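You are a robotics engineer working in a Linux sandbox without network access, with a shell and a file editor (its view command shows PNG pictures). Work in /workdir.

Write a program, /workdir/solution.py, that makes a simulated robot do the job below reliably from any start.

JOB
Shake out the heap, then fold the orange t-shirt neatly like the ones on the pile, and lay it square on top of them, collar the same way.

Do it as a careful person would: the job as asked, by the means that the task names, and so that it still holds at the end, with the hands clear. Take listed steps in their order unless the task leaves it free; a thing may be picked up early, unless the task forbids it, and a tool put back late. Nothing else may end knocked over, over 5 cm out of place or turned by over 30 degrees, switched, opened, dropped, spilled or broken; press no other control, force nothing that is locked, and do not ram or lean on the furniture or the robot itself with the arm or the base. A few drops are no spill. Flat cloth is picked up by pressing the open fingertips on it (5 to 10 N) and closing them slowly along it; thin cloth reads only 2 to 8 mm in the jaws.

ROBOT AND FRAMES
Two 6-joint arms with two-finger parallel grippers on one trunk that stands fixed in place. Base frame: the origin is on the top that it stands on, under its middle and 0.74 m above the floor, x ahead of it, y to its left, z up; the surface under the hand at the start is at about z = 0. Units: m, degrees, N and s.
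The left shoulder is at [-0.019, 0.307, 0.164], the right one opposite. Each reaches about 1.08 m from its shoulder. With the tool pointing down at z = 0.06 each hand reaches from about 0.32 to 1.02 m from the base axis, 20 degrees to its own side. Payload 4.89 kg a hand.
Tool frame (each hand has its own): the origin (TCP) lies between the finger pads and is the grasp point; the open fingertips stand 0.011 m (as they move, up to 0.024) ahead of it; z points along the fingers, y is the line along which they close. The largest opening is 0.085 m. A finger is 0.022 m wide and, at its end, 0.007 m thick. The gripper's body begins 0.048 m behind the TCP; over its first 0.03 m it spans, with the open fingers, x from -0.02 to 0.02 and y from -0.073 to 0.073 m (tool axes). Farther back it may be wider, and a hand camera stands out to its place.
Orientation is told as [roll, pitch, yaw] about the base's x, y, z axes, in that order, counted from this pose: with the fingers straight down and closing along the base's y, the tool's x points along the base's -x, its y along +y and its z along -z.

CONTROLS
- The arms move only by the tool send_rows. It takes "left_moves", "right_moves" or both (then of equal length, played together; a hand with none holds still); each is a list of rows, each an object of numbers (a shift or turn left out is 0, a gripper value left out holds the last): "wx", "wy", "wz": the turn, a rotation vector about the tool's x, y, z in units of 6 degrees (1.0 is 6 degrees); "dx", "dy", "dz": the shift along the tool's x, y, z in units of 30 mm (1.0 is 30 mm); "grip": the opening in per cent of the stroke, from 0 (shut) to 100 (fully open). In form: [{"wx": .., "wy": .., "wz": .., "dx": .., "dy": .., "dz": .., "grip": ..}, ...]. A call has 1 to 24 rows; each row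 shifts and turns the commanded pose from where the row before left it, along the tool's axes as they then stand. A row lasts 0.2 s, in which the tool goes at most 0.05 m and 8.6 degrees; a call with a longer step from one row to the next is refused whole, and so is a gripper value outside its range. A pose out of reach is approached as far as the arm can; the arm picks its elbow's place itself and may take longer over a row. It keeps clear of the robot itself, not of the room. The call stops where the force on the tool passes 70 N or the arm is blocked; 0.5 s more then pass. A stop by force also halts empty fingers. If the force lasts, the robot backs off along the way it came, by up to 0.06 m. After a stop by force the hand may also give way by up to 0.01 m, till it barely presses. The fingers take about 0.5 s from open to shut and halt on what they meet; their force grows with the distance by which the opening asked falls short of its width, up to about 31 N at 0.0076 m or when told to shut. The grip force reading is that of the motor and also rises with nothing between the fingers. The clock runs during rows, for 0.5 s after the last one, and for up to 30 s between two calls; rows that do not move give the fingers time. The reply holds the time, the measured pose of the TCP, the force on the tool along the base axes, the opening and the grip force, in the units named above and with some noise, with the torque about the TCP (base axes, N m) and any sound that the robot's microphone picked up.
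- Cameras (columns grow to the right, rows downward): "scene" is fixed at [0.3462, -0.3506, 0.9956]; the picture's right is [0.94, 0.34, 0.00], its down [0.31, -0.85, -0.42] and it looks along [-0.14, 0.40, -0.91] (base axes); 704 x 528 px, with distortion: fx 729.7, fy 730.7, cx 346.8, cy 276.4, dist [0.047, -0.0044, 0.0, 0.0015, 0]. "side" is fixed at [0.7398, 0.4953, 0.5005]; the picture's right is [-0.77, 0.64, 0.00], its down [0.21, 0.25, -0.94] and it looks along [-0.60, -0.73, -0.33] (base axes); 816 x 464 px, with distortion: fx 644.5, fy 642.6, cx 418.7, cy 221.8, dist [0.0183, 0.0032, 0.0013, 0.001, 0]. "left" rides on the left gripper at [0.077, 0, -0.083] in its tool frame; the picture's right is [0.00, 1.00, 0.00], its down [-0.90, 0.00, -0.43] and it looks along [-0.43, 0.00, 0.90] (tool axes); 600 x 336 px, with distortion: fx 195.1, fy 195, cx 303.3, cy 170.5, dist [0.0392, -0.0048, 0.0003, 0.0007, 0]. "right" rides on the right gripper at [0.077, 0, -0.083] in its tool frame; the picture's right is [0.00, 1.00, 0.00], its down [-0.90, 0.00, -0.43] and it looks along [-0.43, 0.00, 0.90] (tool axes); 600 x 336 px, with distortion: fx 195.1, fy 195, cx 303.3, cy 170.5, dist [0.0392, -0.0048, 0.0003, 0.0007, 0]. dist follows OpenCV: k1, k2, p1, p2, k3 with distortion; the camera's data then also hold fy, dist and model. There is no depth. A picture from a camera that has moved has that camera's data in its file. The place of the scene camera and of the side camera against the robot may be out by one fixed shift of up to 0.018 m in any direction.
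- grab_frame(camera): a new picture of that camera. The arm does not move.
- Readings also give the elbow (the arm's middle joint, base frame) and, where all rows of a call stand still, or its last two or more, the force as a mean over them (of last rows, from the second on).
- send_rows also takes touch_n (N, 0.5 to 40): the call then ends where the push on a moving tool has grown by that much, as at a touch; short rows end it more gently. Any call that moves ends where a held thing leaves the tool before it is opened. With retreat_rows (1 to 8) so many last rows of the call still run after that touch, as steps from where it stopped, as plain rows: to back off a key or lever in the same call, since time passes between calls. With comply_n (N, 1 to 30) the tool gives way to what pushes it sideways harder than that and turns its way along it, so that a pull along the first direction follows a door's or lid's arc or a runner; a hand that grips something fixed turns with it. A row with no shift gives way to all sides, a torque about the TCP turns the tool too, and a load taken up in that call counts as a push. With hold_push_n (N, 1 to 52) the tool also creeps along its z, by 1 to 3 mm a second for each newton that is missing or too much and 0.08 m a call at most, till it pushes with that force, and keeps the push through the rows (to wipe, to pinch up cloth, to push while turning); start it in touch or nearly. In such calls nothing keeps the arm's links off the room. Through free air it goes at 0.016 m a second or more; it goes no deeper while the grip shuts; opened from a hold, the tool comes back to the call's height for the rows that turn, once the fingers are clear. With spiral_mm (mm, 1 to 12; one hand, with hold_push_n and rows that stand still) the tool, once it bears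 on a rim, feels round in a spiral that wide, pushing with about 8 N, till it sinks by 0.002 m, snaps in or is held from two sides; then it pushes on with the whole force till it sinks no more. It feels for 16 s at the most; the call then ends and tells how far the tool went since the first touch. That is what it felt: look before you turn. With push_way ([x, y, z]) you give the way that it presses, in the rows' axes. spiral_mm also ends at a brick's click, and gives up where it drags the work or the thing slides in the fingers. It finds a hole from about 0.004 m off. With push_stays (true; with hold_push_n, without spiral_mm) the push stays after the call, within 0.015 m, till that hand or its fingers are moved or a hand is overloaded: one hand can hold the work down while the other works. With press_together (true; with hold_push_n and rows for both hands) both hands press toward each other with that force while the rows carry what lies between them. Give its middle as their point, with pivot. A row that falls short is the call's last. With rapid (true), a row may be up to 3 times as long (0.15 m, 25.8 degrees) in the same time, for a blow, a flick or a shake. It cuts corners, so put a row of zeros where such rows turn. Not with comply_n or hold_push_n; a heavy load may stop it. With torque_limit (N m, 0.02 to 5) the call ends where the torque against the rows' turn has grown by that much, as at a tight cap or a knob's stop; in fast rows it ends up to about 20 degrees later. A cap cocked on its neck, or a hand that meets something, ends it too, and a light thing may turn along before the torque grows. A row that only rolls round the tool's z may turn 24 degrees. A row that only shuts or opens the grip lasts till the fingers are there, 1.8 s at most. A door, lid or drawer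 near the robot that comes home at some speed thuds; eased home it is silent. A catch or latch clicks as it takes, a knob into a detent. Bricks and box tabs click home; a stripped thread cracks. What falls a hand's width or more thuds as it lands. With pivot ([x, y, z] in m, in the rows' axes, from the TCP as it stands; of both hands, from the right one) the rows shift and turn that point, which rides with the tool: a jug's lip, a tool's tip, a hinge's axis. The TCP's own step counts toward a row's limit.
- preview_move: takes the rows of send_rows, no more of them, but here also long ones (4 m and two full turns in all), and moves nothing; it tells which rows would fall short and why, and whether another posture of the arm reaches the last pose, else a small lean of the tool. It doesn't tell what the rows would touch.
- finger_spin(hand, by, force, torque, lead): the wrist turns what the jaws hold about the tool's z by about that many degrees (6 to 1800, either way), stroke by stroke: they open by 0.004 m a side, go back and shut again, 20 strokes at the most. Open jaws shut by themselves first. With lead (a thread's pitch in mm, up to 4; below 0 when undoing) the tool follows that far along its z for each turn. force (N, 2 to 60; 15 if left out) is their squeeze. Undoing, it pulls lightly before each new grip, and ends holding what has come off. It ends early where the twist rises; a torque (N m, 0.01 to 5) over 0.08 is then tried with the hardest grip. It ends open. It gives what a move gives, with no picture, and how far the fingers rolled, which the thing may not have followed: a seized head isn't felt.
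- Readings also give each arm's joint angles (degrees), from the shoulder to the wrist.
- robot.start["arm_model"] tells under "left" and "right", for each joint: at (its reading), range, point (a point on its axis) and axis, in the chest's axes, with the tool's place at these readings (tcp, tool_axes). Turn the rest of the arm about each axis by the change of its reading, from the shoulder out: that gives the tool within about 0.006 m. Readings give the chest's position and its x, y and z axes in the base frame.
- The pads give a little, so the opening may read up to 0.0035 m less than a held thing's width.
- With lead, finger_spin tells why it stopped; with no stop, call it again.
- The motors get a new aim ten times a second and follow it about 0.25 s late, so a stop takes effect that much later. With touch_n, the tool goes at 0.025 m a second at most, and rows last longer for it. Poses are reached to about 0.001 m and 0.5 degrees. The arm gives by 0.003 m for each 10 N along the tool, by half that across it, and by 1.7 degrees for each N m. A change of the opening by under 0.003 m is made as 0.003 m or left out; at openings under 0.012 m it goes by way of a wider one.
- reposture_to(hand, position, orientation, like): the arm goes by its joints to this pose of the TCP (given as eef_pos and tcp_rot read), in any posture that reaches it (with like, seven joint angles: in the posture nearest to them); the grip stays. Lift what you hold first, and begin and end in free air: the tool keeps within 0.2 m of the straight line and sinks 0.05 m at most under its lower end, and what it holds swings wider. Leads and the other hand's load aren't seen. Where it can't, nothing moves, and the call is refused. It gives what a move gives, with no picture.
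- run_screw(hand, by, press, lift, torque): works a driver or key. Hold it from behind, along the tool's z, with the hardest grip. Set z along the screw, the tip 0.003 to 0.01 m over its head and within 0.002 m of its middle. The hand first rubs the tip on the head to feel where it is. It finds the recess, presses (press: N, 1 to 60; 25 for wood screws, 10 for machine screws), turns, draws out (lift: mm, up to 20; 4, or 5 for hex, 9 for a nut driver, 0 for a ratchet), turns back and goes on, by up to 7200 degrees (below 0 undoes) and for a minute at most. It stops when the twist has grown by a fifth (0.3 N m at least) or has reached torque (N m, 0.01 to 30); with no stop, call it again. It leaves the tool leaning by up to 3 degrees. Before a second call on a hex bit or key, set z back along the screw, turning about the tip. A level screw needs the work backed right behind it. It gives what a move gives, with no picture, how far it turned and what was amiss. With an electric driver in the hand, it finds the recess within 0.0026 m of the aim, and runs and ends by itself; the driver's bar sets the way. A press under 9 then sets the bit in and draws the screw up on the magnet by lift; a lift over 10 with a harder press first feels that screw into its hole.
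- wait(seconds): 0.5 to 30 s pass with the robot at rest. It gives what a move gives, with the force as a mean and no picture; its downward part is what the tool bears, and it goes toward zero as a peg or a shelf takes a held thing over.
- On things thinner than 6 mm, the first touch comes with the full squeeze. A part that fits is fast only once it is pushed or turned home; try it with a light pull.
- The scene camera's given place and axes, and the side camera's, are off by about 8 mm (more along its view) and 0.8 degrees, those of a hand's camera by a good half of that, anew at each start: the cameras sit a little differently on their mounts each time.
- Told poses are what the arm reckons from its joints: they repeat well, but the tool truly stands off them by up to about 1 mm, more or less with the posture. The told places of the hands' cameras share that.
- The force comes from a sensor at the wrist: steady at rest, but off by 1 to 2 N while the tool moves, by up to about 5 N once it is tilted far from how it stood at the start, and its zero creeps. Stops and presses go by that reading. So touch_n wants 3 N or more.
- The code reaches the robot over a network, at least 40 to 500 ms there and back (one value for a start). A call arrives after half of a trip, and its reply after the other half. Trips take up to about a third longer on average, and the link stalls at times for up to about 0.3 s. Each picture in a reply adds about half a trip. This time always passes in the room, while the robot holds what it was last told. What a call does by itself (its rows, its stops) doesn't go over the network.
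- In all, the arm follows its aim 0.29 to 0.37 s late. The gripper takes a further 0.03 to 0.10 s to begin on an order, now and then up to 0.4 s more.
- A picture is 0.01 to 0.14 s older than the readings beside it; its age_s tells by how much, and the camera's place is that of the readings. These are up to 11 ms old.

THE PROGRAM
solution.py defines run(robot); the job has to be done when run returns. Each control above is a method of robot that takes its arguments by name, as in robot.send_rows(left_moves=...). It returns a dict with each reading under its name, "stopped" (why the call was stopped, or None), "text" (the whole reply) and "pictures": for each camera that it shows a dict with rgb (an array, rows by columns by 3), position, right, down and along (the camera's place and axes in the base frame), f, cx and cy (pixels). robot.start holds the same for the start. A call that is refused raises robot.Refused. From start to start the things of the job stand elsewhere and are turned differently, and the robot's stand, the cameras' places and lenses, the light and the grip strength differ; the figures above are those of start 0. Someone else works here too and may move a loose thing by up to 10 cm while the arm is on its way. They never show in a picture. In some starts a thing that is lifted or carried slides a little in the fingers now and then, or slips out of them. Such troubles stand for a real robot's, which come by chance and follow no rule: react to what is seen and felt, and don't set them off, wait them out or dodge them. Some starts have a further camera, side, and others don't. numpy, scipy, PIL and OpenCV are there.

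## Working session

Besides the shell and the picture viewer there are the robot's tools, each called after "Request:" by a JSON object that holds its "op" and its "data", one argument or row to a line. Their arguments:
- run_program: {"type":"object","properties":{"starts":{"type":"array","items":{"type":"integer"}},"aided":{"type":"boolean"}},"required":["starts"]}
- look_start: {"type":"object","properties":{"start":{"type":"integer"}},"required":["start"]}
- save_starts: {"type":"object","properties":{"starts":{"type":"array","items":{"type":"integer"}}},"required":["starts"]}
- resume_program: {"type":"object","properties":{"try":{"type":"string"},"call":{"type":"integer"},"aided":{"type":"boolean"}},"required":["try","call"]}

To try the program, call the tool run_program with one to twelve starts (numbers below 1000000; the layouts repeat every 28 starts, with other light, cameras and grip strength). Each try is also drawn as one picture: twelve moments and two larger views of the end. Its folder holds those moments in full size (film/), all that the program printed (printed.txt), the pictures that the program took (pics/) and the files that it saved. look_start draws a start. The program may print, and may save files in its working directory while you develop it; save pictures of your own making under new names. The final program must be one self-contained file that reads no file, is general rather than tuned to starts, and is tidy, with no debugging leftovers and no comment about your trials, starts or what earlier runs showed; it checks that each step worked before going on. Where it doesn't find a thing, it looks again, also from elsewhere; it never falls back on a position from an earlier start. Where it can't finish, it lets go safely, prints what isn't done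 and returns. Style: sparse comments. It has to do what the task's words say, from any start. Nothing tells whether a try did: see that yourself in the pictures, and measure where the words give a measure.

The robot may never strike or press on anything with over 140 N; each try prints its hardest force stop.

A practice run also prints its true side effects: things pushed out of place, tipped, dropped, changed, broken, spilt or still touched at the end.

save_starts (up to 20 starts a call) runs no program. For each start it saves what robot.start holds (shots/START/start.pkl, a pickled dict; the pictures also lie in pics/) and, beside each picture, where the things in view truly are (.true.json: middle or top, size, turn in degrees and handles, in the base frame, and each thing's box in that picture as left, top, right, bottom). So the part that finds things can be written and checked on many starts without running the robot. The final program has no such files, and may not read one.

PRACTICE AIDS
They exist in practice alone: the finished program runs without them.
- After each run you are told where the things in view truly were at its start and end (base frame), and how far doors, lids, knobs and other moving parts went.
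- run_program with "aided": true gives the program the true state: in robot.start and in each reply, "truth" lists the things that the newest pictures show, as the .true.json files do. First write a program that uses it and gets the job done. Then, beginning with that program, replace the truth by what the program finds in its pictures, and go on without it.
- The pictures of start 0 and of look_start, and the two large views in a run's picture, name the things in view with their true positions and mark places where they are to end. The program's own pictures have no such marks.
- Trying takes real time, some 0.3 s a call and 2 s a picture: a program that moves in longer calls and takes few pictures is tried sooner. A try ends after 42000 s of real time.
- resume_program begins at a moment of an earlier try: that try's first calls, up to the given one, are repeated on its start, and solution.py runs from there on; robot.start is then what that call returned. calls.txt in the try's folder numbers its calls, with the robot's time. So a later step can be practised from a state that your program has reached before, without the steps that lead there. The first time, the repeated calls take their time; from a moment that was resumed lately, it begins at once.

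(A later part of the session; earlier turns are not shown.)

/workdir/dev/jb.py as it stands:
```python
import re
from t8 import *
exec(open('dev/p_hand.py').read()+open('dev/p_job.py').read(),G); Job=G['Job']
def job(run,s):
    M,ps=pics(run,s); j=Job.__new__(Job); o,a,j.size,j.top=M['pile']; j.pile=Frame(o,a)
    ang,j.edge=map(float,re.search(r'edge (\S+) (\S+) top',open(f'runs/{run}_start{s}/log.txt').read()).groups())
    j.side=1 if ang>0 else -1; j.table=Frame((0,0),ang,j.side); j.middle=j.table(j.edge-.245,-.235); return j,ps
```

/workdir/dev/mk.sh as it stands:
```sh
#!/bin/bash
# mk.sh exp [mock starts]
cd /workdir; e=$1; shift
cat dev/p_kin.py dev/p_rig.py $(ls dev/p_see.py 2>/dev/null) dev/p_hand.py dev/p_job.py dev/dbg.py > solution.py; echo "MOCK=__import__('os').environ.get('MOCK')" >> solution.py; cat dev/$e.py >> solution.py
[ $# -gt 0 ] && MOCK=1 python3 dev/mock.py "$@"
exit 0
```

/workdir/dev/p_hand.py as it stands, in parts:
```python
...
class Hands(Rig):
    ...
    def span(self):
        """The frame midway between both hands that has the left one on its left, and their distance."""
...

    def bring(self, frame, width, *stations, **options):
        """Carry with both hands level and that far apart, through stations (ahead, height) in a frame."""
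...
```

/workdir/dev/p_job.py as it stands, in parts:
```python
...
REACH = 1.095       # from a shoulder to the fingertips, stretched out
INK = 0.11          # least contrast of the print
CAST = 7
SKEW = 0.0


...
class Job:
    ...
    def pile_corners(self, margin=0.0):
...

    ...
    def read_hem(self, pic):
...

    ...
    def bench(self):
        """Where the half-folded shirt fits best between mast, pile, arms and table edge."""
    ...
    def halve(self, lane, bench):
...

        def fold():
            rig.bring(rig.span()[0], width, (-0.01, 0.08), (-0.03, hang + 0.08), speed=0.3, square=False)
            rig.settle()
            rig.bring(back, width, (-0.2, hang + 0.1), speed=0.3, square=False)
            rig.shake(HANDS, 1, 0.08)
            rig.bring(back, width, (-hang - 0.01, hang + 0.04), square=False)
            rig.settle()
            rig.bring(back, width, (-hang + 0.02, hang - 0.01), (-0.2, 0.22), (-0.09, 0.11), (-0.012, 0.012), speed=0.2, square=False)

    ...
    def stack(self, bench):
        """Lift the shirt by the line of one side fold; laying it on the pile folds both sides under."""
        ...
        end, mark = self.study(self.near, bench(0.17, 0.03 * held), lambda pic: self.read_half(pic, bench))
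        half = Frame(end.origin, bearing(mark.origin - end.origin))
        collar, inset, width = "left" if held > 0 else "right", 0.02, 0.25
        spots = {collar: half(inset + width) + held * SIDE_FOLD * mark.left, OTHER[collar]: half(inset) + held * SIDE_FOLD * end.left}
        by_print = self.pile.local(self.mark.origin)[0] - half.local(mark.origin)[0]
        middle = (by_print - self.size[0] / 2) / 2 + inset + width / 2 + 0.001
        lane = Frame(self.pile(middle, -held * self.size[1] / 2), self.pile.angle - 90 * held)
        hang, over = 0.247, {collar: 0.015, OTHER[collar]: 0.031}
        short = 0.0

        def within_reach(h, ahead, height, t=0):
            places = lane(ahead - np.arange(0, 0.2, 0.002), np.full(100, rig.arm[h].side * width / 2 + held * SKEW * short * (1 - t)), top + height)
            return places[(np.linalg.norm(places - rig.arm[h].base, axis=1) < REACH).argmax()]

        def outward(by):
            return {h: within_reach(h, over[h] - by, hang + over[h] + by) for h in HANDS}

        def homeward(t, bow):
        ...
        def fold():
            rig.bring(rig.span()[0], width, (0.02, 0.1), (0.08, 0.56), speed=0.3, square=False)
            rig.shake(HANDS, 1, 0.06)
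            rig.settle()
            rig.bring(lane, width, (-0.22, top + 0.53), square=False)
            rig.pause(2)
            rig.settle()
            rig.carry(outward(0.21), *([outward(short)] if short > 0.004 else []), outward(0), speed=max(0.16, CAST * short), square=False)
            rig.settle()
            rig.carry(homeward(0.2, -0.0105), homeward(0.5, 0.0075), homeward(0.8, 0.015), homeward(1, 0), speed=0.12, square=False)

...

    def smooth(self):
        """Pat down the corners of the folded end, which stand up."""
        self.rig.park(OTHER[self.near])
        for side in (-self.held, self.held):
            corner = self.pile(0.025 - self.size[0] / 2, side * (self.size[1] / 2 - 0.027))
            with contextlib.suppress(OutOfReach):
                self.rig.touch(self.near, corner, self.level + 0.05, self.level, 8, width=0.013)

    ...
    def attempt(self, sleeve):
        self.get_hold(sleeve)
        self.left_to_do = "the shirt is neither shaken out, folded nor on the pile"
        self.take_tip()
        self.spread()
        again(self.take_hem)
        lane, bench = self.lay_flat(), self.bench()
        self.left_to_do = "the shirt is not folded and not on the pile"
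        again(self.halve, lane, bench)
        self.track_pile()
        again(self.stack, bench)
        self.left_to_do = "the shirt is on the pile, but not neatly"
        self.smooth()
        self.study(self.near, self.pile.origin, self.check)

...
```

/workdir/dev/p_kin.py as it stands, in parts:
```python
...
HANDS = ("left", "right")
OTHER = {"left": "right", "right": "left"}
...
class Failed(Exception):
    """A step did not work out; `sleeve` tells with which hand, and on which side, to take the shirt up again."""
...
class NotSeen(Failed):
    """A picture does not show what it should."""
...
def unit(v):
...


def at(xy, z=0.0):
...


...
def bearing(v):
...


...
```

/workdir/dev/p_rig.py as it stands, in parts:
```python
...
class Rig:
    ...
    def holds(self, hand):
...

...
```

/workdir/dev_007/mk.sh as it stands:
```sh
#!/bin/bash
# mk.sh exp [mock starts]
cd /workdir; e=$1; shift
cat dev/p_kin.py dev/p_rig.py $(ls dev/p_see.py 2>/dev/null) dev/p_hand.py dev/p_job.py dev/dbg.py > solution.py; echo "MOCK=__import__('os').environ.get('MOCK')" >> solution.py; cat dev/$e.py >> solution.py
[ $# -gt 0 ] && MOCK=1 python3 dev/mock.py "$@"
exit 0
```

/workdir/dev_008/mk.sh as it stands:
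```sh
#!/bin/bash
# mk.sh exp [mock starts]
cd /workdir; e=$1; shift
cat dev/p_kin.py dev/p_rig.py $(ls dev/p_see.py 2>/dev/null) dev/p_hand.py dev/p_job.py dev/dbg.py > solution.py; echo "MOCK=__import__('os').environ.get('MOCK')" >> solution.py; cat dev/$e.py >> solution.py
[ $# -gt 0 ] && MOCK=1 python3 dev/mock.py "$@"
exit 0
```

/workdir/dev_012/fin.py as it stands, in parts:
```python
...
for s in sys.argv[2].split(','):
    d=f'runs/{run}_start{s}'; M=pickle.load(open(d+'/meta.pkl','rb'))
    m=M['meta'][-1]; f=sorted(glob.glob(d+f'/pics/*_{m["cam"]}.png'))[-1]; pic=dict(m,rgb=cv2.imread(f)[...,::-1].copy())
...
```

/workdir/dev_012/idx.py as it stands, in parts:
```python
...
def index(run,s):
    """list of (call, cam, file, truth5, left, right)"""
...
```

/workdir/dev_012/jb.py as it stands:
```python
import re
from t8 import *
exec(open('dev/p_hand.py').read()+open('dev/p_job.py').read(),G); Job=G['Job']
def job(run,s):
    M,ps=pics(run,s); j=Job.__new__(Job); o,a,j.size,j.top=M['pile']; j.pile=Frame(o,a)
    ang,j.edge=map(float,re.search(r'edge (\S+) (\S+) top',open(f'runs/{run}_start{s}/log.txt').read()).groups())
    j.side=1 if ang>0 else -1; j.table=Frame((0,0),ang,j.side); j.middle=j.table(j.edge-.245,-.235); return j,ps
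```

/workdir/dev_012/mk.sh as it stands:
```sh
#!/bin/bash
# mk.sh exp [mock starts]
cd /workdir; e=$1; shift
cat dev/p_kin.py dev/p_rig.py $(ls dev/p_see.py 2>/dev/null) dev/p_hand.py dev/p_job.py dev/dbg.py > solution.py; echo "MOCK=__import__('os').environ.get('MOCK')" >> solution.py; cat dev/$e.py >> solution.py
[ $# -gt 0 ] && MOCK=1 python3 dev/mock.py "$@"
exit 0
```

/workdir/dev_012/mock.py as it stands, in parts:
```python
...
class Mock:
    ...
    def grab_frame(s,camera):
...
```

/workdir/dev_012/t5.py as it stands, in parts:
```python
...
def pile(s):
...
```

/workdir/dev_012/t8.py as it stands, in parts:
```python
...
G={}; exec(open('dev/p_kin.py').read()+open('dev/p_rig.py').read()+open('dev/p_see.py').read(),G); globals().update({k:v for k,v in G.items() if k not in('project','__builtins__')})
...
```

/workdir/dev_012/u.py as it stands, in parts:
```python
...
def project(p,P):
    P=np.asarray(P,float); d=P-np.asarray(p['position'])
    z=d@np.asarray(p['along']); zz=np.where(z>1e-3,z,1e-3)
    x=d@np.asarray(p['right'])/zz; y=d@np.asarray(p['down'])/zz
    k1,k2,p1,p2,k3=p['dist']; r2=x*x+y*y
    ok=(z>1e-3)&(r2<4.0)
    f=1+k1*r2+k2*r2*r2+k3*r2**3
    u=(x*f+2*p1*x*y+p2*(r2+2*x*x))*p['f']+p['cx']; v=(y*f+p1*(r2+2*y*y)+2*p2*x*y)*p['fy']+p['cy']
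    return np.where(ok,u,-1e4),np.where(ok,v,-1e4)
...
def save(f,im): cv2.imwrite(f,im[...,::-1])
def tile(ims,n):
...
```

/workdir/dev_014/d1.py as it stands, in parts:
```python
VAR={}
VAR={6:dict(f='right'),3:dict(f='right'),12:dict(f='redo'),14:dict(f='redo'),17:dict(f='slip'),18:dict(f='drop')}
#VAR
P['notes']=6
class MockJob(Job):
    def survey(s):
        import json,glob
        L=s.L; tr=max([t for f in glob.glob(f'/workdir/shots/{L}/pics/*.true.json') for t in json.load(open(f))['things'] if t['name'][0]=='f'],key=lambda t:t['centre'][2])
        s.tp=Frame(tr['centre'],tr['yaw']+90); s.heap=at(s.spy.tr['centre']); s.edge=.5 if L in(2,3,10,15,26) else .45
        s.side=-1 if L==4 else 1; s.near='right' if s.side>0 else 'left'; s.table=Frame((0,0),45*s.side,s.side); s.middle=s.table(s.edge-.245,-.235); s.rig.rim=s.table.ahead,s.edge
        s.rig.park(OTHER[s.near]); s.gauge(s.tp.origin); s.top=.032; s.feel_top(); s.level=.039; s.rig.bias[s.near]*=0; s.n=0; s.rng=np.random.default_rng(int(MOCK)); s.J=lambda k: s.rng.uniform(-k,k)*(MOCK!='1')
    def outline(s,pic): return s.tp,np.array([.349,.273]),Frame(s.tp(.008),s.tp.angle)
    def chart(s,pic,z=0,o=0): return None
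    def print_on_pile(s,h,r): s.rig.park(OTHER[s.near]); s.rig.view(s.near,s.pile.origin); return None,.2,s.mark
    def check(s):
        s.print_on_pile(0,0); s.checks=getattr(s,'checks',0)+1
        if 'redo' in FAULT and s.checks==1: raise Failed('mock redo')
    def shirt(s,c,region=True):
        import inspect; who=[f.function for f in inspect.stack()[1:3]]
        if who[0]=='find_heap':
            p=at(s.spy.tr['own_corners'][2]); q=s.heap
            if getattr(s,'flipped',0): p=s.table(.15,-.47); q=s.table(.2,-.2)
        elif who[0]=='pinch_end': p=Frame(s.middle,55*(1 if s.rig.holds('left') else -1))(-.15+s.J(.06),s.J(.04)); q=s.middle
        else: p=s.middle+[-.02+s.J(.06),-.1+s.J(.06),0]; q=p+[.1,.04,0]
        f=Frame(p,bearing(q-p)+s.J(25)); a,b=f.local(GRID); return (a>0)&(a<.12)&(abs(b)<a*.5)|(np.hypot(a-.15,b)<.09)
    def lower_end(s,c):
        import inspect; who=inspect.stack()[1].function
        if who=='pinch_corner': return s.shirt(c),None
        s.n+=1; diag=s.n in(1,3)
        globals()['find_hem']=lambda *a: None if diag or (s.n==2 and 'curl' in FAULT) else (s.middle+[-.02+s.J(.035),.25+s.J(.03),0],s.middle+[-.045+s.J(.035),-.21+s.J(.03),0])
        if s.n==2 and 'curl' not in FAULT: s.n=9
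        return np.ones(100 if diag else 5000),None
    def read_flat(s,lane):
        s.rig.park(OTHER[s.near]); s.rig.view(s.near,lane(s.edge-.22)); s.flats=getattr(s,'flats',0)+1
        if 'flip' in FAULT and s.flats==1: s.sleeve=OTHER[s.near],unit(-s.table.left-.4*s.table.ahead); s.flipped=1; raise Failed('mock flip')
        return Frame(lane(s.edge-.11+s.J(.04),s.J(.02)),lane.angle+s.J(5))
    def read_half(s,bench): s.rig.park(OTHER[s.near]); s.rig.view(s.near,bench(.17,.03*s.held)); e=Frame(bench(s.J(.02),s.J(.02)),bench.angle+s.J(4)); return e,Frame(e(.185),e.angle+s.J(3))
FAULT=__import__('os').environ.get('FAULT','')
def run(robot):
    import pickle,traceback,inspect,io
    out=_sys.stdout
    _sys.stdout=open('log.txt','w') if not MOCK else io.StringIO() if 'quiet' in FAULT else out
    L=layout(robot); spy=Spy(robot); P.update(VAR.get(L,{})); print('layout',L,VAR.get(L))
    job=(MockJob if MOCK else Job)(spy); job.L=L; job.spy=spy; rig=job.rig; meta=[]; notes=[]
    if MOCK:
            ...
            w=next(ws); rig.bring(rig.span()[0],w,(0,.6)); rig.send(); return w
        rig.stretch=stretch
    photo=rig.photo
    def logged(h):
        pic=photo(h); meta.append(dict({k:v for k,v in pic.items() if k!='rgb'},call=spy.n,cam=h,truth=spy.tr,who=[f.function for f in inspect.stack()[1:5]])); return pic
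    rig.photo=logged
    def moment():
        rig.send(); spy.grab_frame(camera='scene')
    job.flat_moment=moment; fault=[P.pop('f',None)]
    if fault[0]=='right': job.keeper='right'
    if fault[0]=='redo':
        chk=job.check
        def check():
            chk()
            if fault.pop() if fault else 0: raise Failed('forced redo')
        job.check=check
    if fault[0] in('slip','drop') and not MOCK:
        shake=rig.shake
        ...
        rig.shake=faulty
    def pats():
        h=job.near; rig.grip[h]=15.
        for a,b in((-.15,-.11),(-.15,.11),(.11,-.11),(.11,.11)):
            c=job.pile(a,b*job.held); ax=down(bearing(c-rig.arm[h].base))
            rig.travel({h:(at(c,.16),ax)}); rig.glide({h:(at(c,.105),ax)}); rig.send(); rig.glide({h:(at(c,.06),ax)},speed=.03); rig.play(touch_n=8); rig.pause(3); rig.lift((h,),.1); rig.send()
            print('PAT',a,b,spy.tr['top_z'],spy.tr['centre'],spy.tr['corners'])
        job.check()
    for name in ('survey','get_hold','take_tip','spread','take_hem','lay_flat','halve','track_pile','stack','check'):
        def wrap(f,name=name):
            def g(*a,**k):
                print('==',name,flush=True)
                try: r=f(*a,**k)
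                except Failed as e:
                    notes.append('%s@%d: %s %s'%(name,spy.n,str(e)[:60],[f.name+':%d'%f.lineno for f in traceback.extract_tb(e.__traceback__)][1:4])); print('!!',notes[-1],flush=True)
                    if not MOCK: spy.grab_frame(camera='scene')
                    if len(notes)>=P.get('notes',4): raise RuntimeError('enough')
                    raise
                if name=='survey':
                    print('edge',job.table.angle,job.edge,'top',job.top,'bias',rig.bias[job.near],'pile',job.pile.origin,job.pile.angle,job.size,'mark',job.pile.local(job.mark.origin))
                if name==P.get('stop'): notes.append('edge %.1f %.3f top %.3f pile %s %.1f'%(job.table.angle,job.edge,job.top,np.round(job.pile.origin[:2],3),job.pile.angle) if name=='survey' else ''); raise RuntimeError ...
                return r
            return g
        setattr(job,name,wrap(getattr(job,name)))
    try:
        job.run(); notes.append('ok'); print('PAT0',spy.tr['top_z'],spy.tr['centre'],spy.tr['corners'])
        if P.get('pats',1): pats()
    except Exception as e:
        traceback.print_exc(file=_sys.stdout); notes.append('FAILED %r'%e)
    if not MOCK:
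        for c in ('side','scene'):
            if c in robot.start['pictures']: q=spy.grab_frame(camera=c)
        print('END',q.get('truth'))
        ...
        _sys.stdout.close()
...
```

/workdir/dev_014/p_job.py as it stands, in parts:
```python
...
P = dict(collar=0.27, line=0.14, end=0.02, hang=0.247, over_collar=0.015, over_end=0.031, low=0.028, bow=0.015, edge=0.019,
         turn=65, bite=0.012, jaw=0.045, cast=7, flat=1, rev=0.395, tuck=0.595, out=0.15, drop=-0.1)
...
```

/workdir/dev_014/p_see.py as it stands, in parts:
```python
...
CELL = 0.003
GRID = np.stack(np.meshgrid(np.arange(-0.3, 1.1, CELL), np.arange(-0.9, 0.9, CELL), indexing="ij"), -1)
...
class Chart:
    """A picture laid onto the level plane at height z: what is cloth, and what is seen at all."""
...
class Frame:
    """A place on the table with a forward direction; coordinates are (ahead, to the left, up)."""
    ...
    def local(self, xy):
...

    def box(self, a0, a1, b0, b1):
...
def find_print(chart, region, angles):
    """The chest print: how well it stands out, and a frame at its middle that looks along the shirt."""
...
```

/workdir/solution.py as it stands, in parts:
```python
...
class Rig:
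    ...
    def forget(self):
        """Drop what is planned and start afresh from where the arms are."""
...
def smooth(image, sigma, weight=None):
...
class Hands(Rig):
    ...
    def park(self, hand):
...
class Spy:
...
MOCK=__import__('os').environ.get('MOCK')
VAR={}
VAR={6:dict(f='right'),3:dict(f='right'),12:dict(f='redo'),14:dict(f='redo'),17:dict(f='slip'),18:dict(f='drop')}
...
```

```bash
cd /workdir; python3 - <<'E'
s=open('dev/d1.py').read()
a=s.index("class MockJob"); b=s.index("FAULT=__import__")
s=s[:a]+'''class MockJob(Job):
    def read_table(s,pics):
        import json,glob
        L=s.L; tr=max([t for f in glob.glob(f'/workdir/shots/{L}/pics/*.true.json') for t in json.load(open(f))['things'] if t['name'][0]=='f'],key=lambda t:t['centre'][2])
        s.tp=Frame(tr['centre'],tr['yaw']+90); s.heap=at(s.spy.tr['centre']); s.edge=.5 if L in(2,3,10,15,26) else .45
        s.side=-1 if L==4 else 1; s.near='right' if s.side>0 else 'left'; s.table=Frame((0,0),45*s.side,s.side); s.middle=s.table(s.edge-.245,-.235); s.rig.rim=s.table.ahead,s.edge
        s.n=0; s.rng=np.random.default_rng(int(MOCK)); s.J=lambda k: s.rng.uniform(-k,k)*(MOCK!='1'); s.looks=getattr(s,'looks',0)+1
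        return s.tp.origin
    def feel_top(s):
        if 'relook' in FAULT and s.looks<3: raise NotSeen('mock')
        s.top=.032; Job.feel_top(s); s.level=.039; s.rig.bias[s.near]*=0
    def outline(s,pic): return s.tp,np.array([.349,.273]),Frame(s.tp(.008),s.tp.angle)
    def study(s,hand,place,read):
        n=[0]
        def r(pic):
            n[0]+=1
            if n[0]==1 and 'relook' in FAULT: raise NotSeen('mock')
            return read(pic)
        return Job.study(s,hand,place,r)
    def read_top(s,pic,above=0): return s.mark
    def check(s,pic):
        s.checks=getattr(s,'checks',0)+1
        if 'redo' in FAULT and s.checks==1: raise Failed('mock redo')
    def shirt(s,c,z=0,region=True):
        import inspect; who=[f.function for f in inspect.stack()[1:3]]
        if who[0]=='find_heap':
            p=at(s.spy.tr['own_corners'][2]); q=s.heap
            if getattr(s,'flipped',0): p=s.table(.15,-.47); q=s.table(.2,-.2)
        elif who[0]=='pinch_end': p=Frame(s.middle,55*(1 if s.rig.holds('left') else -1))(-.15+s.J(.06),s.J(.04)); q=s.middle
        else: p=s.middle+[-.02+s.J(.06),-.1+s.J(.06),0]; q=p+[.1,.04,0]
        f=Frame(p,bearing(q-p)+s.J(25)); a,b=f.local(GRID); return (a>0)&(a<.12)&(abs(b)<a*.5)|(np.hypot(a-.15,b)<.09)
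    def lower_end(s,*c):
        import inspect; who=inspect.stack()[1].function
        if who=='pinch_corner': return s.shirt(c),None
        s.n+=1; diag=s.n in(1,3)
        globals()['find_hem']=lambda *a: None if diag or (s.n==2 and 'curl' in FAULT) else (s.middle+[-.02+s.J(.035),.25+s.J(.03),0],s.middle+[-.045+s.J(.035),-.21+s.J(.03),0])
        if s.n==2 and 'curl' not in FAULT: s.n=9
        return np.ones(100 if diag else 5000),None
    def read_flat(s,pic,lane):
        s.flats=getattr(s,'flats',0)+1
        if 'flip' in FAULT and s.flats==1: s.flipped=1; raise Failed('mock flip',(OTHER[s.near],unit(-s.table.left-.4*s.table.ahead)))
        return Frame(lane(-.11+s.J(.04),s.J(.02)),lane.angle+s.J(5))
    def read_half(s,pic,bench): e=Frame(bench(s.J(.02),s.J(.02)),bench.angle+s.J(4)); return e,Frame(e(.185),e.angle+s.J(3))
'''+s[b:]
s=s.replace("VAR={6:dict(f='right'),3:dict(f='right'),12:dict(f='redo'),14:dict(f='redo'),17:dict(f='slip'),18:dict(f='drop')}\n","").replace("P['notes']=6","P=dict(notes=7)")
a=s.index("    def moment():"); b=s.index("    if fault[0]=='right'")
s=s[:a]+"    fault=[P.pop('f',None)]\n"+s[b:]
s=s.replace("        def check():\n            chk()\n","        def check(pic):\n            chk(pic)\n")
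a=s.index("    def pats():"); b=s.index("    for name in (")
s=s[:a]+s[b:]
s=s.replace("'stack','check')","'stack','smooth','check')").replace("; print('PAT0',spy.tr['top_z'],spy.tr['centre'],spy.tr['corners'])\n        if P.get('pats',1): pats()","")
open('dev/d1.py','w').write(s)
E
dev/mk.sh d1; FAULT=quiet,relook MOCK=1 timeout 550 python3 dev/mock.py 0 4 2 25 2>&1 | cut -c1-300
```

```text
0 t=223 ok
4 t=220 ok
2 t=225 ok
25 t=224 ok
```

```bash
cd /workdir; cat > dev/r1.py <<'E'
SKEW=0.3
#VAR
def run(robot):
    import pickle,traceback
    out=_sys.stdout; _sys.stdout=open('log.txt','w')
    print(list(robot.start.keys()))
    spy=Spy(robot); job=Job(spy); rig=job.rig; meta=[]
    job.edge=.447; job.side=-1; job.near='left'; job.table=Frame((0,0),-45,-1); job.middle=job.table(job.edge-.245,-.235); rig.rim=job.table.ahead,job.edge
    if robot.start['time_s']<200: job.top=.036; job.level=.0392; rig.bias['left']=np.array([.00117,.00203,.00033]); job.pile=Frame((.4442,.4885),155.88); job.size=np.array([.3482,.272]); job.mark=Frame(job.pile(.0076,-.0006),155.88)
    else: job.edge=.456; job.top=.0271; job.level=.0402; rig.bias['left']=np.array([.009545,.00248,.00252]); job.pile=Frame((.44566,.48987),156.1); job.size=np.array([.3497,.2732]); job.mark=Frame(job.pile(.00916,-.00076),156.1)
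    job.held=1; rig.forget()
    photo=rig.photo
    def logged(h):
        pic=photo(h); meta.append(dict({k:v for k,v in pic.items() if k!='rgb'},call=spy.n,cam=h,truth=spy.tr,who=['x'])); return pic
    rig.photo=logged
    send=spy.send_rows
    def send_rows(**kw):
        q=send(**kw)
        if 0<q['left_opening']<.02 and 0<q['right_opening']<.02 and q['left_eef_pos'][1]>.3:
            for c in ('scene','side'): spy.grab_frame(camera=c)
        return q
    spy.send_rows=send_rows; notes=[]
    try:
        job.stack(job.bench()); notes.append(spy.tr['top_z'])
        job.smooth()
        m=job.study('left',job.pile.origin,lambda p: job.read_top(p,.025)); notes+=[spy.tr['top_z'],np.round(job.mark.local(m.origin),3),round(m.angle-job.mark.angle,1)]
    except Exception as e:
        traceback.print_exc(file=_sys.stdout); notes.append('FAILED %r'%e)
    rig.park('left'); rig.send()
    for c in ('side','scene'): q=spy.grab_frame(camera=c)
    pickle.dump(dict(meta=meta,pile=(job.pile.origin,job.pile.angle,job.size,job.top),end=q.get('truth')),open('meta.pkl','wb'))
    _sys.stdout.close(); _sys.stdout=out; print(notes)
E
dev/mk.sh r1; python3 -c "import ast;ast.parse(open('solution.py').read())"
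```

```text
(no output)
```

Request:
{"op": "resume_program", "data": {
  "try": "014_start1040",
  "call": 53,
  "aided": true
}}

```text
start 1040: the program ran to its end; ended at 202 s after 25 calls; force stops 0; side effects: none; picture: runs/015_start1040/film.png
truly, at the start (base frame, m): orange t-shirt middle [0.194, 0.149, 0.044], its own corners (two of the hem, then the upper outer ends) [[0.122, 0.21, 0.004], [0.215, 0.155, 0.002], [0.048, 0.117, 0.012], [0.187, 0.24, 0.001]], the middle of its top edge [0.249, 0.049, 0.005], 12% lying open; folded orange t-shirt middle [0.441, 0.491, 0.029], turned 67.0 degrees; folded orange t-shirt middle [0.442, 0.491, 0.009], turned 64.0 degrees
truly, at the end (base frame, m): orange t-shirt middle [0.451, 0.475, 0.052], its own corners (two of the hem, then the upper outer ends) [[0.303, 0.501, 0.043], [0.335, 0.542, 0.041], [0.376, 0.433, 0.04], [0.439, 0.53, 0.049]], the middle of its top edge [0.288, 0.548, 0.041], 28% lying open; folded orange t-shirt middle [0.441, 0.491, 0.029], turned 67.0 degrees; folded orange t-shirt middle [0.442, 0.491, 0.009], turned 64.0 degrees
[0.1, 0.089, array([0.007, 0.002]), np.float64(1.5)]
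```

```bash
cd /workdir; ls runs | tail -3; cat > dev/rv.py <<'E'
import sys,glob,json,pickle
from u import *
# rv.py run start : crops of all scene/side pictures of a resumed try + final top view
ims=[]
for d in sys.argv[1:]:
    d='runs/'+d; M=pickle.load(open(d+'/meta.pkl','rb')); p=M['pile'][0]+[0,0,.1]
    for c in ('scene','side'):
        for f in sorted(glob.glob(f'{d}/pics/*_{c}.png'))[-4:]:
            im=cv2.imread(f)[...,::-1]; m=json.load(open(f[:-3]+'json')); m['rgb']=im; m.setdefault('f',m.get('fx'))
            u,v=project(m,p[None,None]); u,v=int(u.ravel()[0]),int(v.ravel()[0]); r=int(m['f']*.34/np.linalg.norm(p-np.array(m['position'])))
            pad=cv2.copyMakeBorder(im,600,600,600,600,0); cr=cv2.resize(pad[600+v-int(r*.75):600+v+int(r*.75),600+u-r:600+u+r],(400,300),interpolation=cv2.INTER_AREA); cv2.putText(cr,d[5:8]+' '+f.split('/')[-1][:-4],(5,20),0,.6,(255,0,0),2); ims.append(cr)
save('v/a.jpg',tile(ims,4))
E
python3 dev/rv.py 015_start1040; python3 dev/fin.py 015 1040 | cut -c1-260; cut -c1-170 runs/015_start1040/log.txt | grep -v '^      X' | head -40
```

```text
014_start1033
014_start1040
015_start1040
1040 corners [[-0.166, 0.15], [-0.14, -0.13], [0.152, -0.129], [0.141, 0.147]] neck [0.163 0.007] top 0.089 open 0.28 own [[0.131, 0.045], [0.118, -0.006], [0.037, 0.079], [0.017, -0.035]] pile est [-0.004  0.001] -1.1 [0.348 0.272] 0.036
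['stopped', 'text', 'time_s', 'left_eef_pos', 'left_tcp_rot', 'left_wrist_force', 'left_ft_torque', 'left_opening', 'left_gripper_force', 'left_joint angles', 'left_elbow
  1 wait0 secon t=152.8 r=1  |l 0.494 0.498 0.397 F0.2,0.5,-0.5 o85.2 |r 0.419 -0.497 0.381 F0.1,0.3,-0.3 o40.1 open [0.5]
  2 send6 rapid t=155.9 r=4  |l 0.410 -0.042 0.400 F0.3,0.2,-0.1 o85.2 |r 0.419 -0.497 0.381 F0.6,-0.2,-0.4 o40.1 open [0.5]
  3 grab_frame left
      T [[0.138, -0.041, 0.002], [0.489, 0.267, 0.002], [0.521, 0.236, 0.011], [0.185, -0.124, 0.001]] [0.283, 0.134, 0.003] open 0.5 top 0.029
  4 send10 rapid t=160.6 r=18  |l 0.242 -0.009 0.025 F-0.1,1.0,3.8 o55.7 |r 0.409 -0.187 0.025 F-0.1,-0.6,3.3 o55.2 open [0.5]
  5 send7 hold_ t=164.6 r=112  |l 0.242 -0.010 0.028 F1.3,-0.2,8.0 o5.3 |r 0.410 -0.187 0.029 F0.4,1.3,5.5 o4.8 open [0.47]
  6 send14 rapid t=168.7 r=200  |l 0.293 0.052 0.577 F1.1,-0.5,-1.6 o5.3 |r 0.463 -0.137 0.576 F-1.2,0.5,-0.8 o4.8 open [0.08]
  7 send12 t=171.9 r=277  |l 0.332 0.450 0.589 F1.3,-1.1,-1.1 o5.3 |r 0.544 0.333 0.579 F-1.3,-1.1,0.2 o4.3 open [0.08]
  8 grab_frame scene
      T [[0.282, 0.462, 0.49], [0.284, 0.407, 0.203], [0.358, 0.396, 0.107], [0.376, 0.406, 0.383]] [0.266, 0.491, 0.463] open 0.08 top 0.594
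  9 grab_frame side
 10 send4 rapid t=174.3 r=331  |l 0.403 0.674 0.320 F2.7,-1.7,0.2 o5.3 |r 0.596 0.501 0.323 F-3.1,0.7,0.0 o4.3 open [0.16]
 11 grab_frame scene
      T [[0.368, 0.695, 0.217], [0.337, 0.543, 0.041], [0.376, 0.435, 0.043], [0.438, 0.597, 0.122]] [0.353, 0.719, 0.188] open 0.16 top 0.327
 12 grab_frame side
 13 send16 t=178.9 r=436  |l 0.315 0.421 0.087 F2.4,-0.2,0.7 o5.3 |r 0.539 0.312 0.088 F-1.3,0.9,0.8 o4.1 open [0.26]
 14 grab_frame scene
      T [[0.3, 0.503, 0.046], [0.335, 0.542, 0.041], [0.375, 0.434, 0.04], [0.437, 0.53, 0.049]] [0.288, 0.548, 0.041] open 0.26 top 0.101
 15 grab_frame side
 16 send3 t=181.5 r=499  |l 0.315 0.420 0.086 F0.2,0.6,0.3 o40.1 |r 0.540 0.312 0.088 F0.3,-0.4,0.0 o40.1 open [0.27]
 17 send20 rapid t=187.3 r=557  |l 0.624 0.528 0.113 F0.5,0.2,0.0 o13.2 |r 0.417 -0.499 0.382 F0.3,-0.4,-0.1 o40.1 open [0.28]
 18 send9 touch t=190.1 r=609  |l 0.625 0.527 0.066 F-0.7,-0.1,5.4 o12.7 |r 0.417 -0.499 0.382 F0.5,-0.5,-0.1 o40.1 open [0.28]
 19 send10 rapid t=192.9 r=663  |l 0.536 0.327 0.111 F0.5,0.1,0.7 o13.2 |r 0.417 -0.499 0.382 F0.0,-0.6,-0.4 o40.1 open [0.28]
 20 send9 touch t=195.6 r=706 stopped in row 9 (left hand): the force on the tool changed by as much as was asked; the commanded pose now lies on the row's line, as far a
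 21 send8 rapid t=198.1 r=747  |l 0.495 0.497 0.400 F-0.1,0.4,0.2 o85.2 |r 0.418 -0.499 0.382 F0.3,-0.3,-0.2 o40.1 open [0.28]
 22 grab_frame left
      T [[0.303, 0.501, 0.043], [0.335, 0.542, 0.041], [0.376, 0.433, 0.04], [0.439, 0.53, 0.049]] [0.288, 0.548, 0.041] open 0.28 top 0.089
 23 send1 rapid t=200.8 r=752  |l 0.420 0.500 0.381 F1.0,0.6,0.7 o85.2 |r 0.418 -0.499 0.382 F0.7,-0.8,-0.3 o40.1 open [0.28]
 24 grab_frame side
 25 grab_frame scene
      T [[0.303, 0.501, 0.043], [0.335, 0.542, 0.041], [0.376, 0.433, 0.04], [0.439, 0.53, 0.049]] [0.288, 0.548, 0.041] open 0.28 top 0.089
```

View /workdir/v/a.jpg

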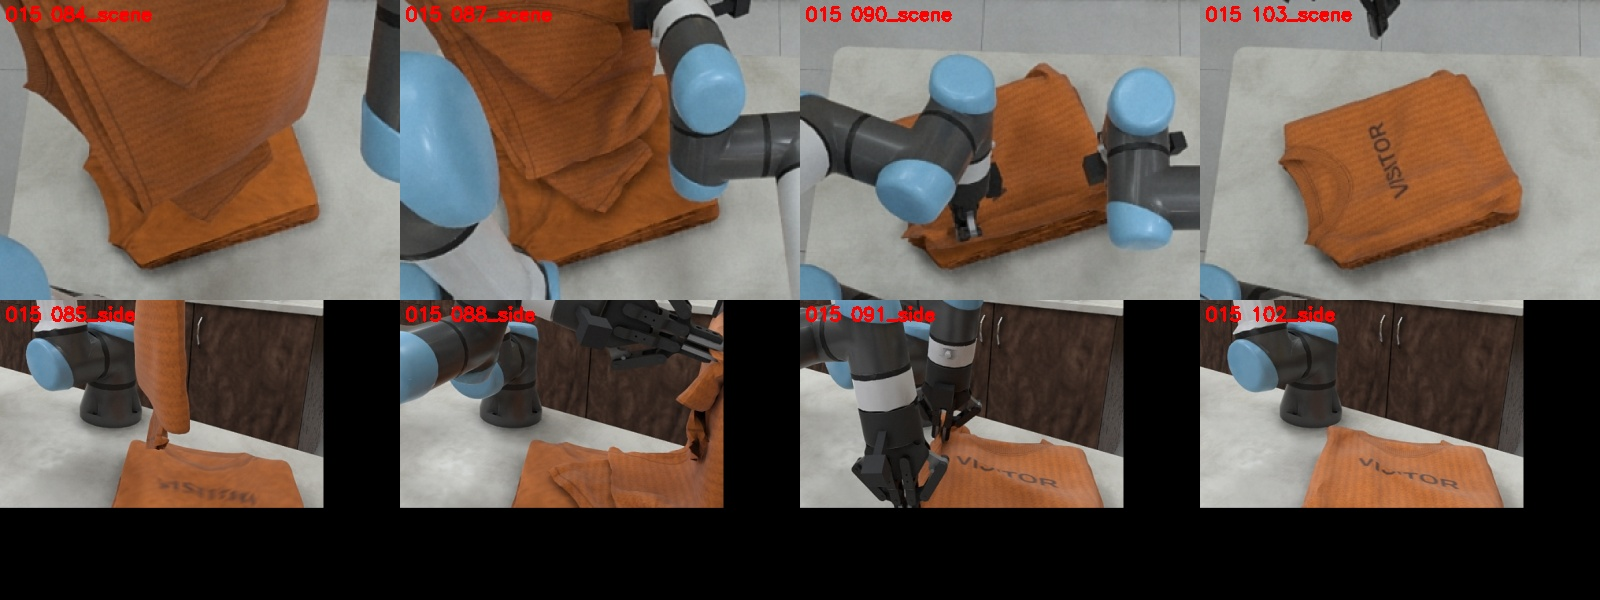

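View /workdir/v/fin.jpg

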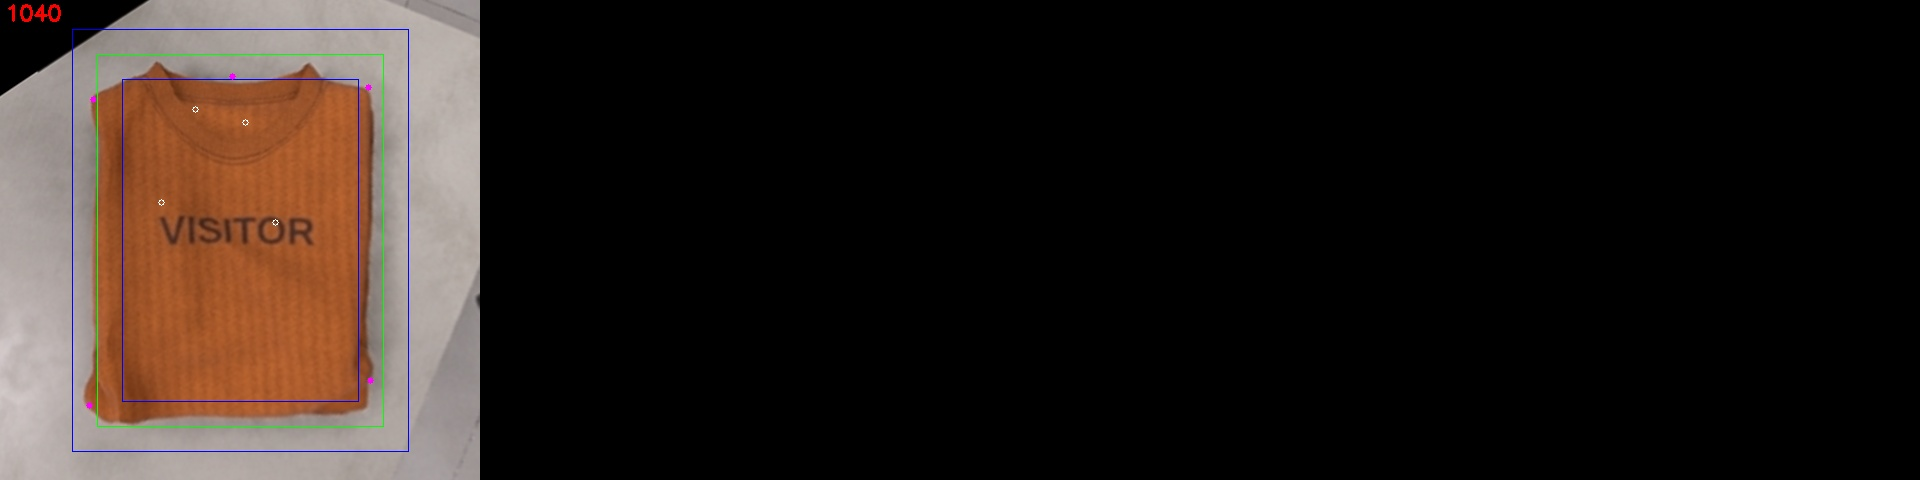

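```bash
cd /workdir; sed -i 's/^SKEW=.*/SKEW=0.2/' dev/r1.py; dev/mk.sh r1
```

```text
(no output)
```

Request:
{"op": "resume_program", "data": {
  "try": "014_start1040",
  "call": 53,
  "aided": true
}}

```text
start 1040: the program ran to its end; ended at 204 s after 25 calls; force stops 0; side effects: none; picture: runs/016_start1040/film.png
truly, at the start (base frame, m): orange t-shirt middle [0.194, 0.149, 0.044], its own corners (two of the hem, then the upper outer ends) [[0.122, 0.21, 0.004], [0.215, 0.155, 0.002], [0.048, 0.117, 0.012], [0.187, 0.24, 0.001]], the middle of its top edge [0.249, 0.049, 0.005], 12% lying open; folded orange t-shirt middle [0.441, 0.491, 0.029], turned 67.0 degrees; folded orange t-shirt middle [0.442, 0.491, 0.009], turned 64.0 degrees
truly, at the end (base frame, m): orange t-shirt middle [0.457, 0.475, 0.051], its own corners (two of the hem, then the upper outer ends) [[0.303, 0.506, 0.042], [0.349, 0.535, 0.041], [0.393, 0.438, 0.04], [0.435, 0.539, 0.056]], the middle of its top edge [0.295, 0.553, 0.041], 28% lying open; folded orange t-shirt middle [0.441, 0.491, 0.029], turned 67.0 degrees; folded orange t-shirt middle [0.442, 0.491, 0.009], turned 64.0 degrees
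[0.091, 0.08, array([0.003, 0.003]), np.float64(-1.3)]
```

```bash
cd /workdir; python3 dev/rv.py 016_start1040; python3 dev/fin.py 016 1040 | cut -c1-260; python3 - <<'E'
import cv2,numpy as np
a=cv2.imread('/workdir/v/a.jpg'); f=cv2.imread('/workdir/v/fin.jpg')[:,:480]
cv2.imwrite('/workdir/v/b.jpg',np.hstack([a[:480,1200:1600],f]))
E
```

```text
1040 corners [[-0.176, 0.143], [-0.161, -0.132], [0.139, -0.135], [0.143, 0.143]] neck [ 0.159 -0.   ] top 0.08 open 0.28 own [[0.133, 0.04], [0.102, -0.005], [0.023, 0.068], [0.024, -0.042]] pile est [-0.004  0.001] -1.1 [0.348 0.272] 0.036
```

View /workdir/v/b.jpg

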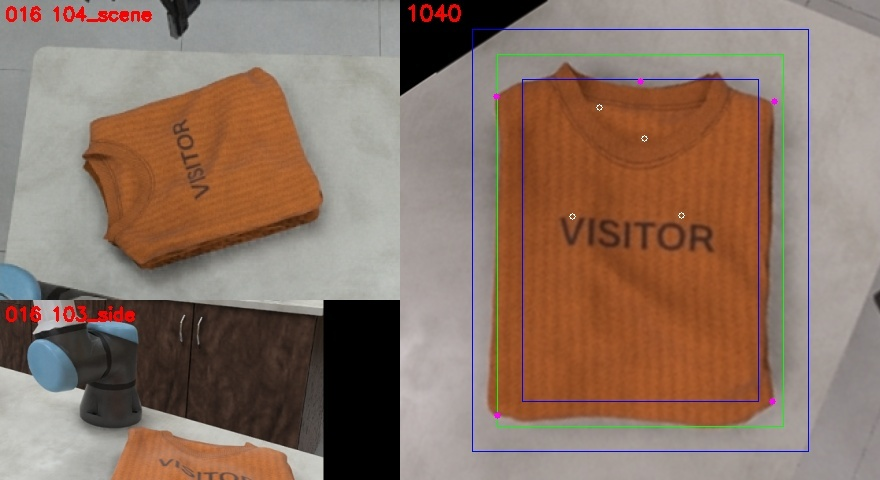

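```bash
cd /workdir; python3 - <<'E'
s=open('dev/p_job.py').read()
s=s.replace("CAST = 7\nSKEW = 0.0\n","")
a=s.index("        short = 0.0\n"); b=s.index("        def fold():\n            rig.bring(rig.span()[0], width, (0.02, 0.1)")
s=s[:a]+'''
        def within_reach(h, ahead, height, aside=0.0):
            places = lane(ahead - np.arange(0, 0.2, 0.002), np.full(100, rig.arm[h].side * width / 2 + aside), top + height)
            return places[(np.linalg.norm(places - rig.arm[h].base, axis=1) < REACH).argmax()]

        # Where a hand cannot reach the far edge, the cloth is swung there, and drifts to that hand's side.
        lacks = {h: over[h] - lane.local(within_reach(h, over[h], hang + over[h]))[0] for h in HANDS}
        short, drift = max(lacks.values()), 0.23 * (lacks["left"] - lacks["right"])

        def outward(by):
            return {h: within_reach(h, over[h] - by, hang + over[h] + by, -drift) for h in HANDS}

        def homeward(t, bow):
            ahead, height = (0.019 - self.size[1]) * t, 0.028 * t + bow
            return {h: within_reach(h, ahead + over[h] * (1 - t), height + (hang + over[h]) * (1 - t), drift * (t - 1)) for h in HANDS}

'''+s[b:]
s=s.replace("CAST * short","7 * short").replace("def smooth(self)","def pat(self)").replace("self.smooth()","self.pat()")
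open('dev/p_job.py','w').write(s)
s=open('dev/p_kin.py').read()
if not s.startswith('"""'):
    s='''"""Shake out a t-shirt, fold it, and lay it on a pile of folded ones.

The shirt is passed from corner to corner till it hangs by its sleeves, then taken by its hem and laid print up.
Lifted by a line across it, it folds in half; lifted by a line along it and laid on the pile, both sides fold under.
"""

'''+s
open('dev/p_kin.py','w').write(s)
s=open('dev/d1.py').read().replace("'smooth'","'pat'"); open('dev/d1.py','w').write(s)
E
cat > dev/final.sh <<'E'
#!/bin/bash
cd /workdir; cat dev/p_kin.py dev/p_rig.py dev/p_see.py dev/p_hand.py dev/p_job.py > solution.py
E
chmod +x dev/final.sh
dev/mk.sh d1
(FAULT=quiet,relook MOCK=2 python3 dev/mock.py $(seq 0 13) > /tmp/m1.txt 2>&1 &
FAULT=quiet,relook MOCK=2 python3 dev/mock.py $(seq 14 27) > /tmp/m2.txt 2>&1; wait); cut -c1-250 /tmp/m1.txt /tmp/m2.txt; python3 -m pyflakes --version; python3 -m flake8 --version
```

```text
0 t=223 ok
1 t=224 ok
2 t=224 ok
3 t=223 ok
4 t=220 ok
5 t=223 ok
6 t=224 ok
7 t=224 ok
8 t=223 ok
9 t=223 ok
10 t=223 ok
11 t=223 ok
12 t=223 ok
13 t=223 ok
14 t=223 ok
15 t=224 ok
16 t=224 ok
17 t=223 ok
18 t=223 ok
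19 t=223 ok
20 t=223 ok
21 t=223 ok
22 t=224 ok
23 t=223 ok
24 t=223 ok
25 t=223 ok
26 t=224 ok
27 t=223 ok
python3.13: No module named pyflakes
python3.13: No module named flake8
```

```bash
cd /workdir; cat > dev/off.py <<'E'
import sys; sys.path.insert(0,'dev')
from jb import *
import types
for s in sys.argv[2].split(','):
    j,ps=job(sys.argv[1],s); j.near='right' if j.side>0 else 'left'; log=open(f'runs/{sys.argv[1]}_start{s}/log.txt').read()
    j.rig=types.SimpleNamespace(arm={h:types.SimpleNamespace(base=np.array([-.019,.307*k,.164])) for h,k in(('left',1),('right',-1))})
    j.held=1 if j.pile.left@j.pile.origin<0 else -1
    g=[p for p in ps if 'gauge' in p['who']]; j.mark=j.outline(g[-1])[2]; out=[]
    def t(name,f):
        try: out.append(f'{name} {f()}')
        except G['Failed'] as e: out.append(f'{name} !{e}')
    beside=-j.table.local(j.pile_corners())[1].max(); lane=Frame(j.table(j.edge,-np.clip(beside-.265,.17,.235)),j.table.angle); bench=j.bench()
    out.append('ink '+' '.join('%.2f'%find_print(Chart(p,j.top),j.pile.box(-.1,.1,-.1,.1),j.pile.angle+np.arange(-8,9,2))[0] for p in g))
    for p in ps:
        w=p['who']
        if 'find_heap' in w: t('heap',lambda:round(j.shirt(p,.012).sum()*CELL**2,3))
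        if 'take_hem' in w: t('hem',lambda:len(j.read_hem(p)))
        if 'read_flat' in w: t('flat',lambda:np.round(lane.local(j.read_flat(p,lane).origin),3))
        if 'read_half' in w: t('half',lambda:np.round(bench.local(j.read_half(p,bench)[0].origin),3))
        if 'track_pile' in w: t('top',lambda:np.round(j.mark.local(j.read_top(p).origin),3))
        if 'check' in w: t('check',lambda:j.check(p))
    t('table',lambda:np.round(j.read_table([p for p in ps if p['who'][0]=='survey' or p['who'][:2]==['<listcomp>','survey']]),2))
    print(s,'; '.join(out),flush=True)
E
python3 dev/off.py 014 1008,1010,1011,1012 > /tmp/o1.txt 2>&1 & python3 dev/off.py 014 1014,1026,1033,1040 > /tmp/o2.txt 2>&1; wait; cat /tmp/o1.txt /tmp/o2.txt | cut -c1-400
(FAULT=quiet,curl,flip,redo MOCK=3 python3 dev/mock.py 0 2 4 6 8 > /tmp/m1.txt 2>&1 &
FAULT=quiet,curl,flip,redo MOCK=3 python3 dev/mock.py 15 16 21 25 26 > /tmp/m2.txt 2>&1; wait); cut -c1-420 /tmp/m1.txt /tmp/m2.txt
```

```text
1008 ink 0.19 0.19 0.19; heap 0.04; hem 2; flat [-0.118 -0.003]; top [0.002 0.002]; half [0.085 0.021]; check None; check None; table [ 0.57 -0.37  0.  ]
1010 ink 0.18 0.19 0.19; heap 0.039; hem 2; flat [-0.119  0.006]; top [0.003 0.   ]; half [-0.007  0.001]; check None; check None; table [ 0.58 -0.26  0.  ]
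1011 ink 0.19 0.19 0.18; heap 0.04; hem 2; flat !the shirt does not lie with its print up; heap 0.177; hem 2; flat [-0.123  0.002]; top [0.005 0.002]; half [0.017 0.011]; check None; check None; table [ 0.56 -0.35  0.  ]
1012 ink 0.20 0.19 0.19; heap 0.039; hem 2; flat [-0.12   0.011]; top [-0.004  0.01 ]; half [-0.004 -0.003]; check None; check None; table [0.46 0.48 0.  ]
1014 ink 0.18 0.17 0.18; heap 0.038; hem 2; flat !the shirt does not lie with its print up; heap 0.164; hem 2; flat [-0.059  0.047]; top [ 0.002 -0.002]; half [0.024 0.022]; check None; check None; table [ 0.54 -0.31  0.  ]
1026 ink 0.19 0.19 0.19; heap 0.039; heap 0.043; hem 2; flat [-0.117 -0.007]; top [-0.001 -0.001]; half [0.055 0.018]; check None; check None; table [ 0.58 -0.38  0.  ]
1033 ink 0.18 0.18 0.18; heap 0.039; hem 2; flat [-0.122 -0.001]; top [-0.002  0.004]; half [0.07  0.024]; check None; check None; table [ 0.51 -0.4   0.  ]
1040 ink 0.19 0.19 0.19; heap 0.04; hem 2; flat [-0.126  0.007]; top [0.002 0.002]; half [-0.01  0.  ]; check None; check None; table [0.45 0.48 0.  ]
0 t=470 spread@39: the shirt did not open out ['spread:1138']; halve@78: mock flip ['halve:1207', 'study:1403', 'study:932']; check@135: mock redo ['check:1407']; ok
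2 t=472 spread@39: the shirt did not open out ['spread:1138']; halve@78: mock flip ['halve:1207', 'study:1403', 'study:932']; check@135: mock redo ['check:1407']; ok
4 t=466 spread@39: the shirt did not open out ['spread:1138']; halve@78: mock flip ['halve:1207', 'study:1403', 'study:932']; check@135: mock redo ['check:1407']; ok
6 t=470 spread@39: the shirt did not open out ['spread:1138']; halve@78: mock flip ['halve:1207', 'study:1403', 'study:932']; check@135: mock redo ['check:1407']; ok
8 t=470 spread@39: the shirt did not open out ['spread:1138']; halve@78: mock flip ['halve:1207', 'study:1403', 'study:932']; check@135: mock redo ['check:1407']; ok
15 t=471 spread@39: the shirt did not open out ['spread:1138']; halve@78: mock flip ['halve:1207', 'study:1403', 'study:932']; check@135: mock redo ['check:1407']; ok
16 t=471 spread@39: the shirt did not open out ['spread:1138']; halve@78: mock flip ['halve:1207', 'study:1403', 'study:932']; check@135: mock redo ['check:1407']; ok
21 t=470 spread@39: the shirt did not open out ['spread:1138']; halve@78: mock flip ['halve:1207', 'study:1403', 'study:932']; check@135: mock redo ['check:1407']; ok
25 t=470 spread@39: the shirt did not open out ['spread:1138']; halve@78: mock flip ['halve:1207', 'study:1403', 'study:932']; check@135: mock redo ['check:1407']; ok
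26 t=472 spread@39: the shirt did not open out ['spread:1138']; halve@78: mock flip ['halve:1207', 'study:1403', 'study:932']; check@135: mock redo ['check:1407']; ok
```

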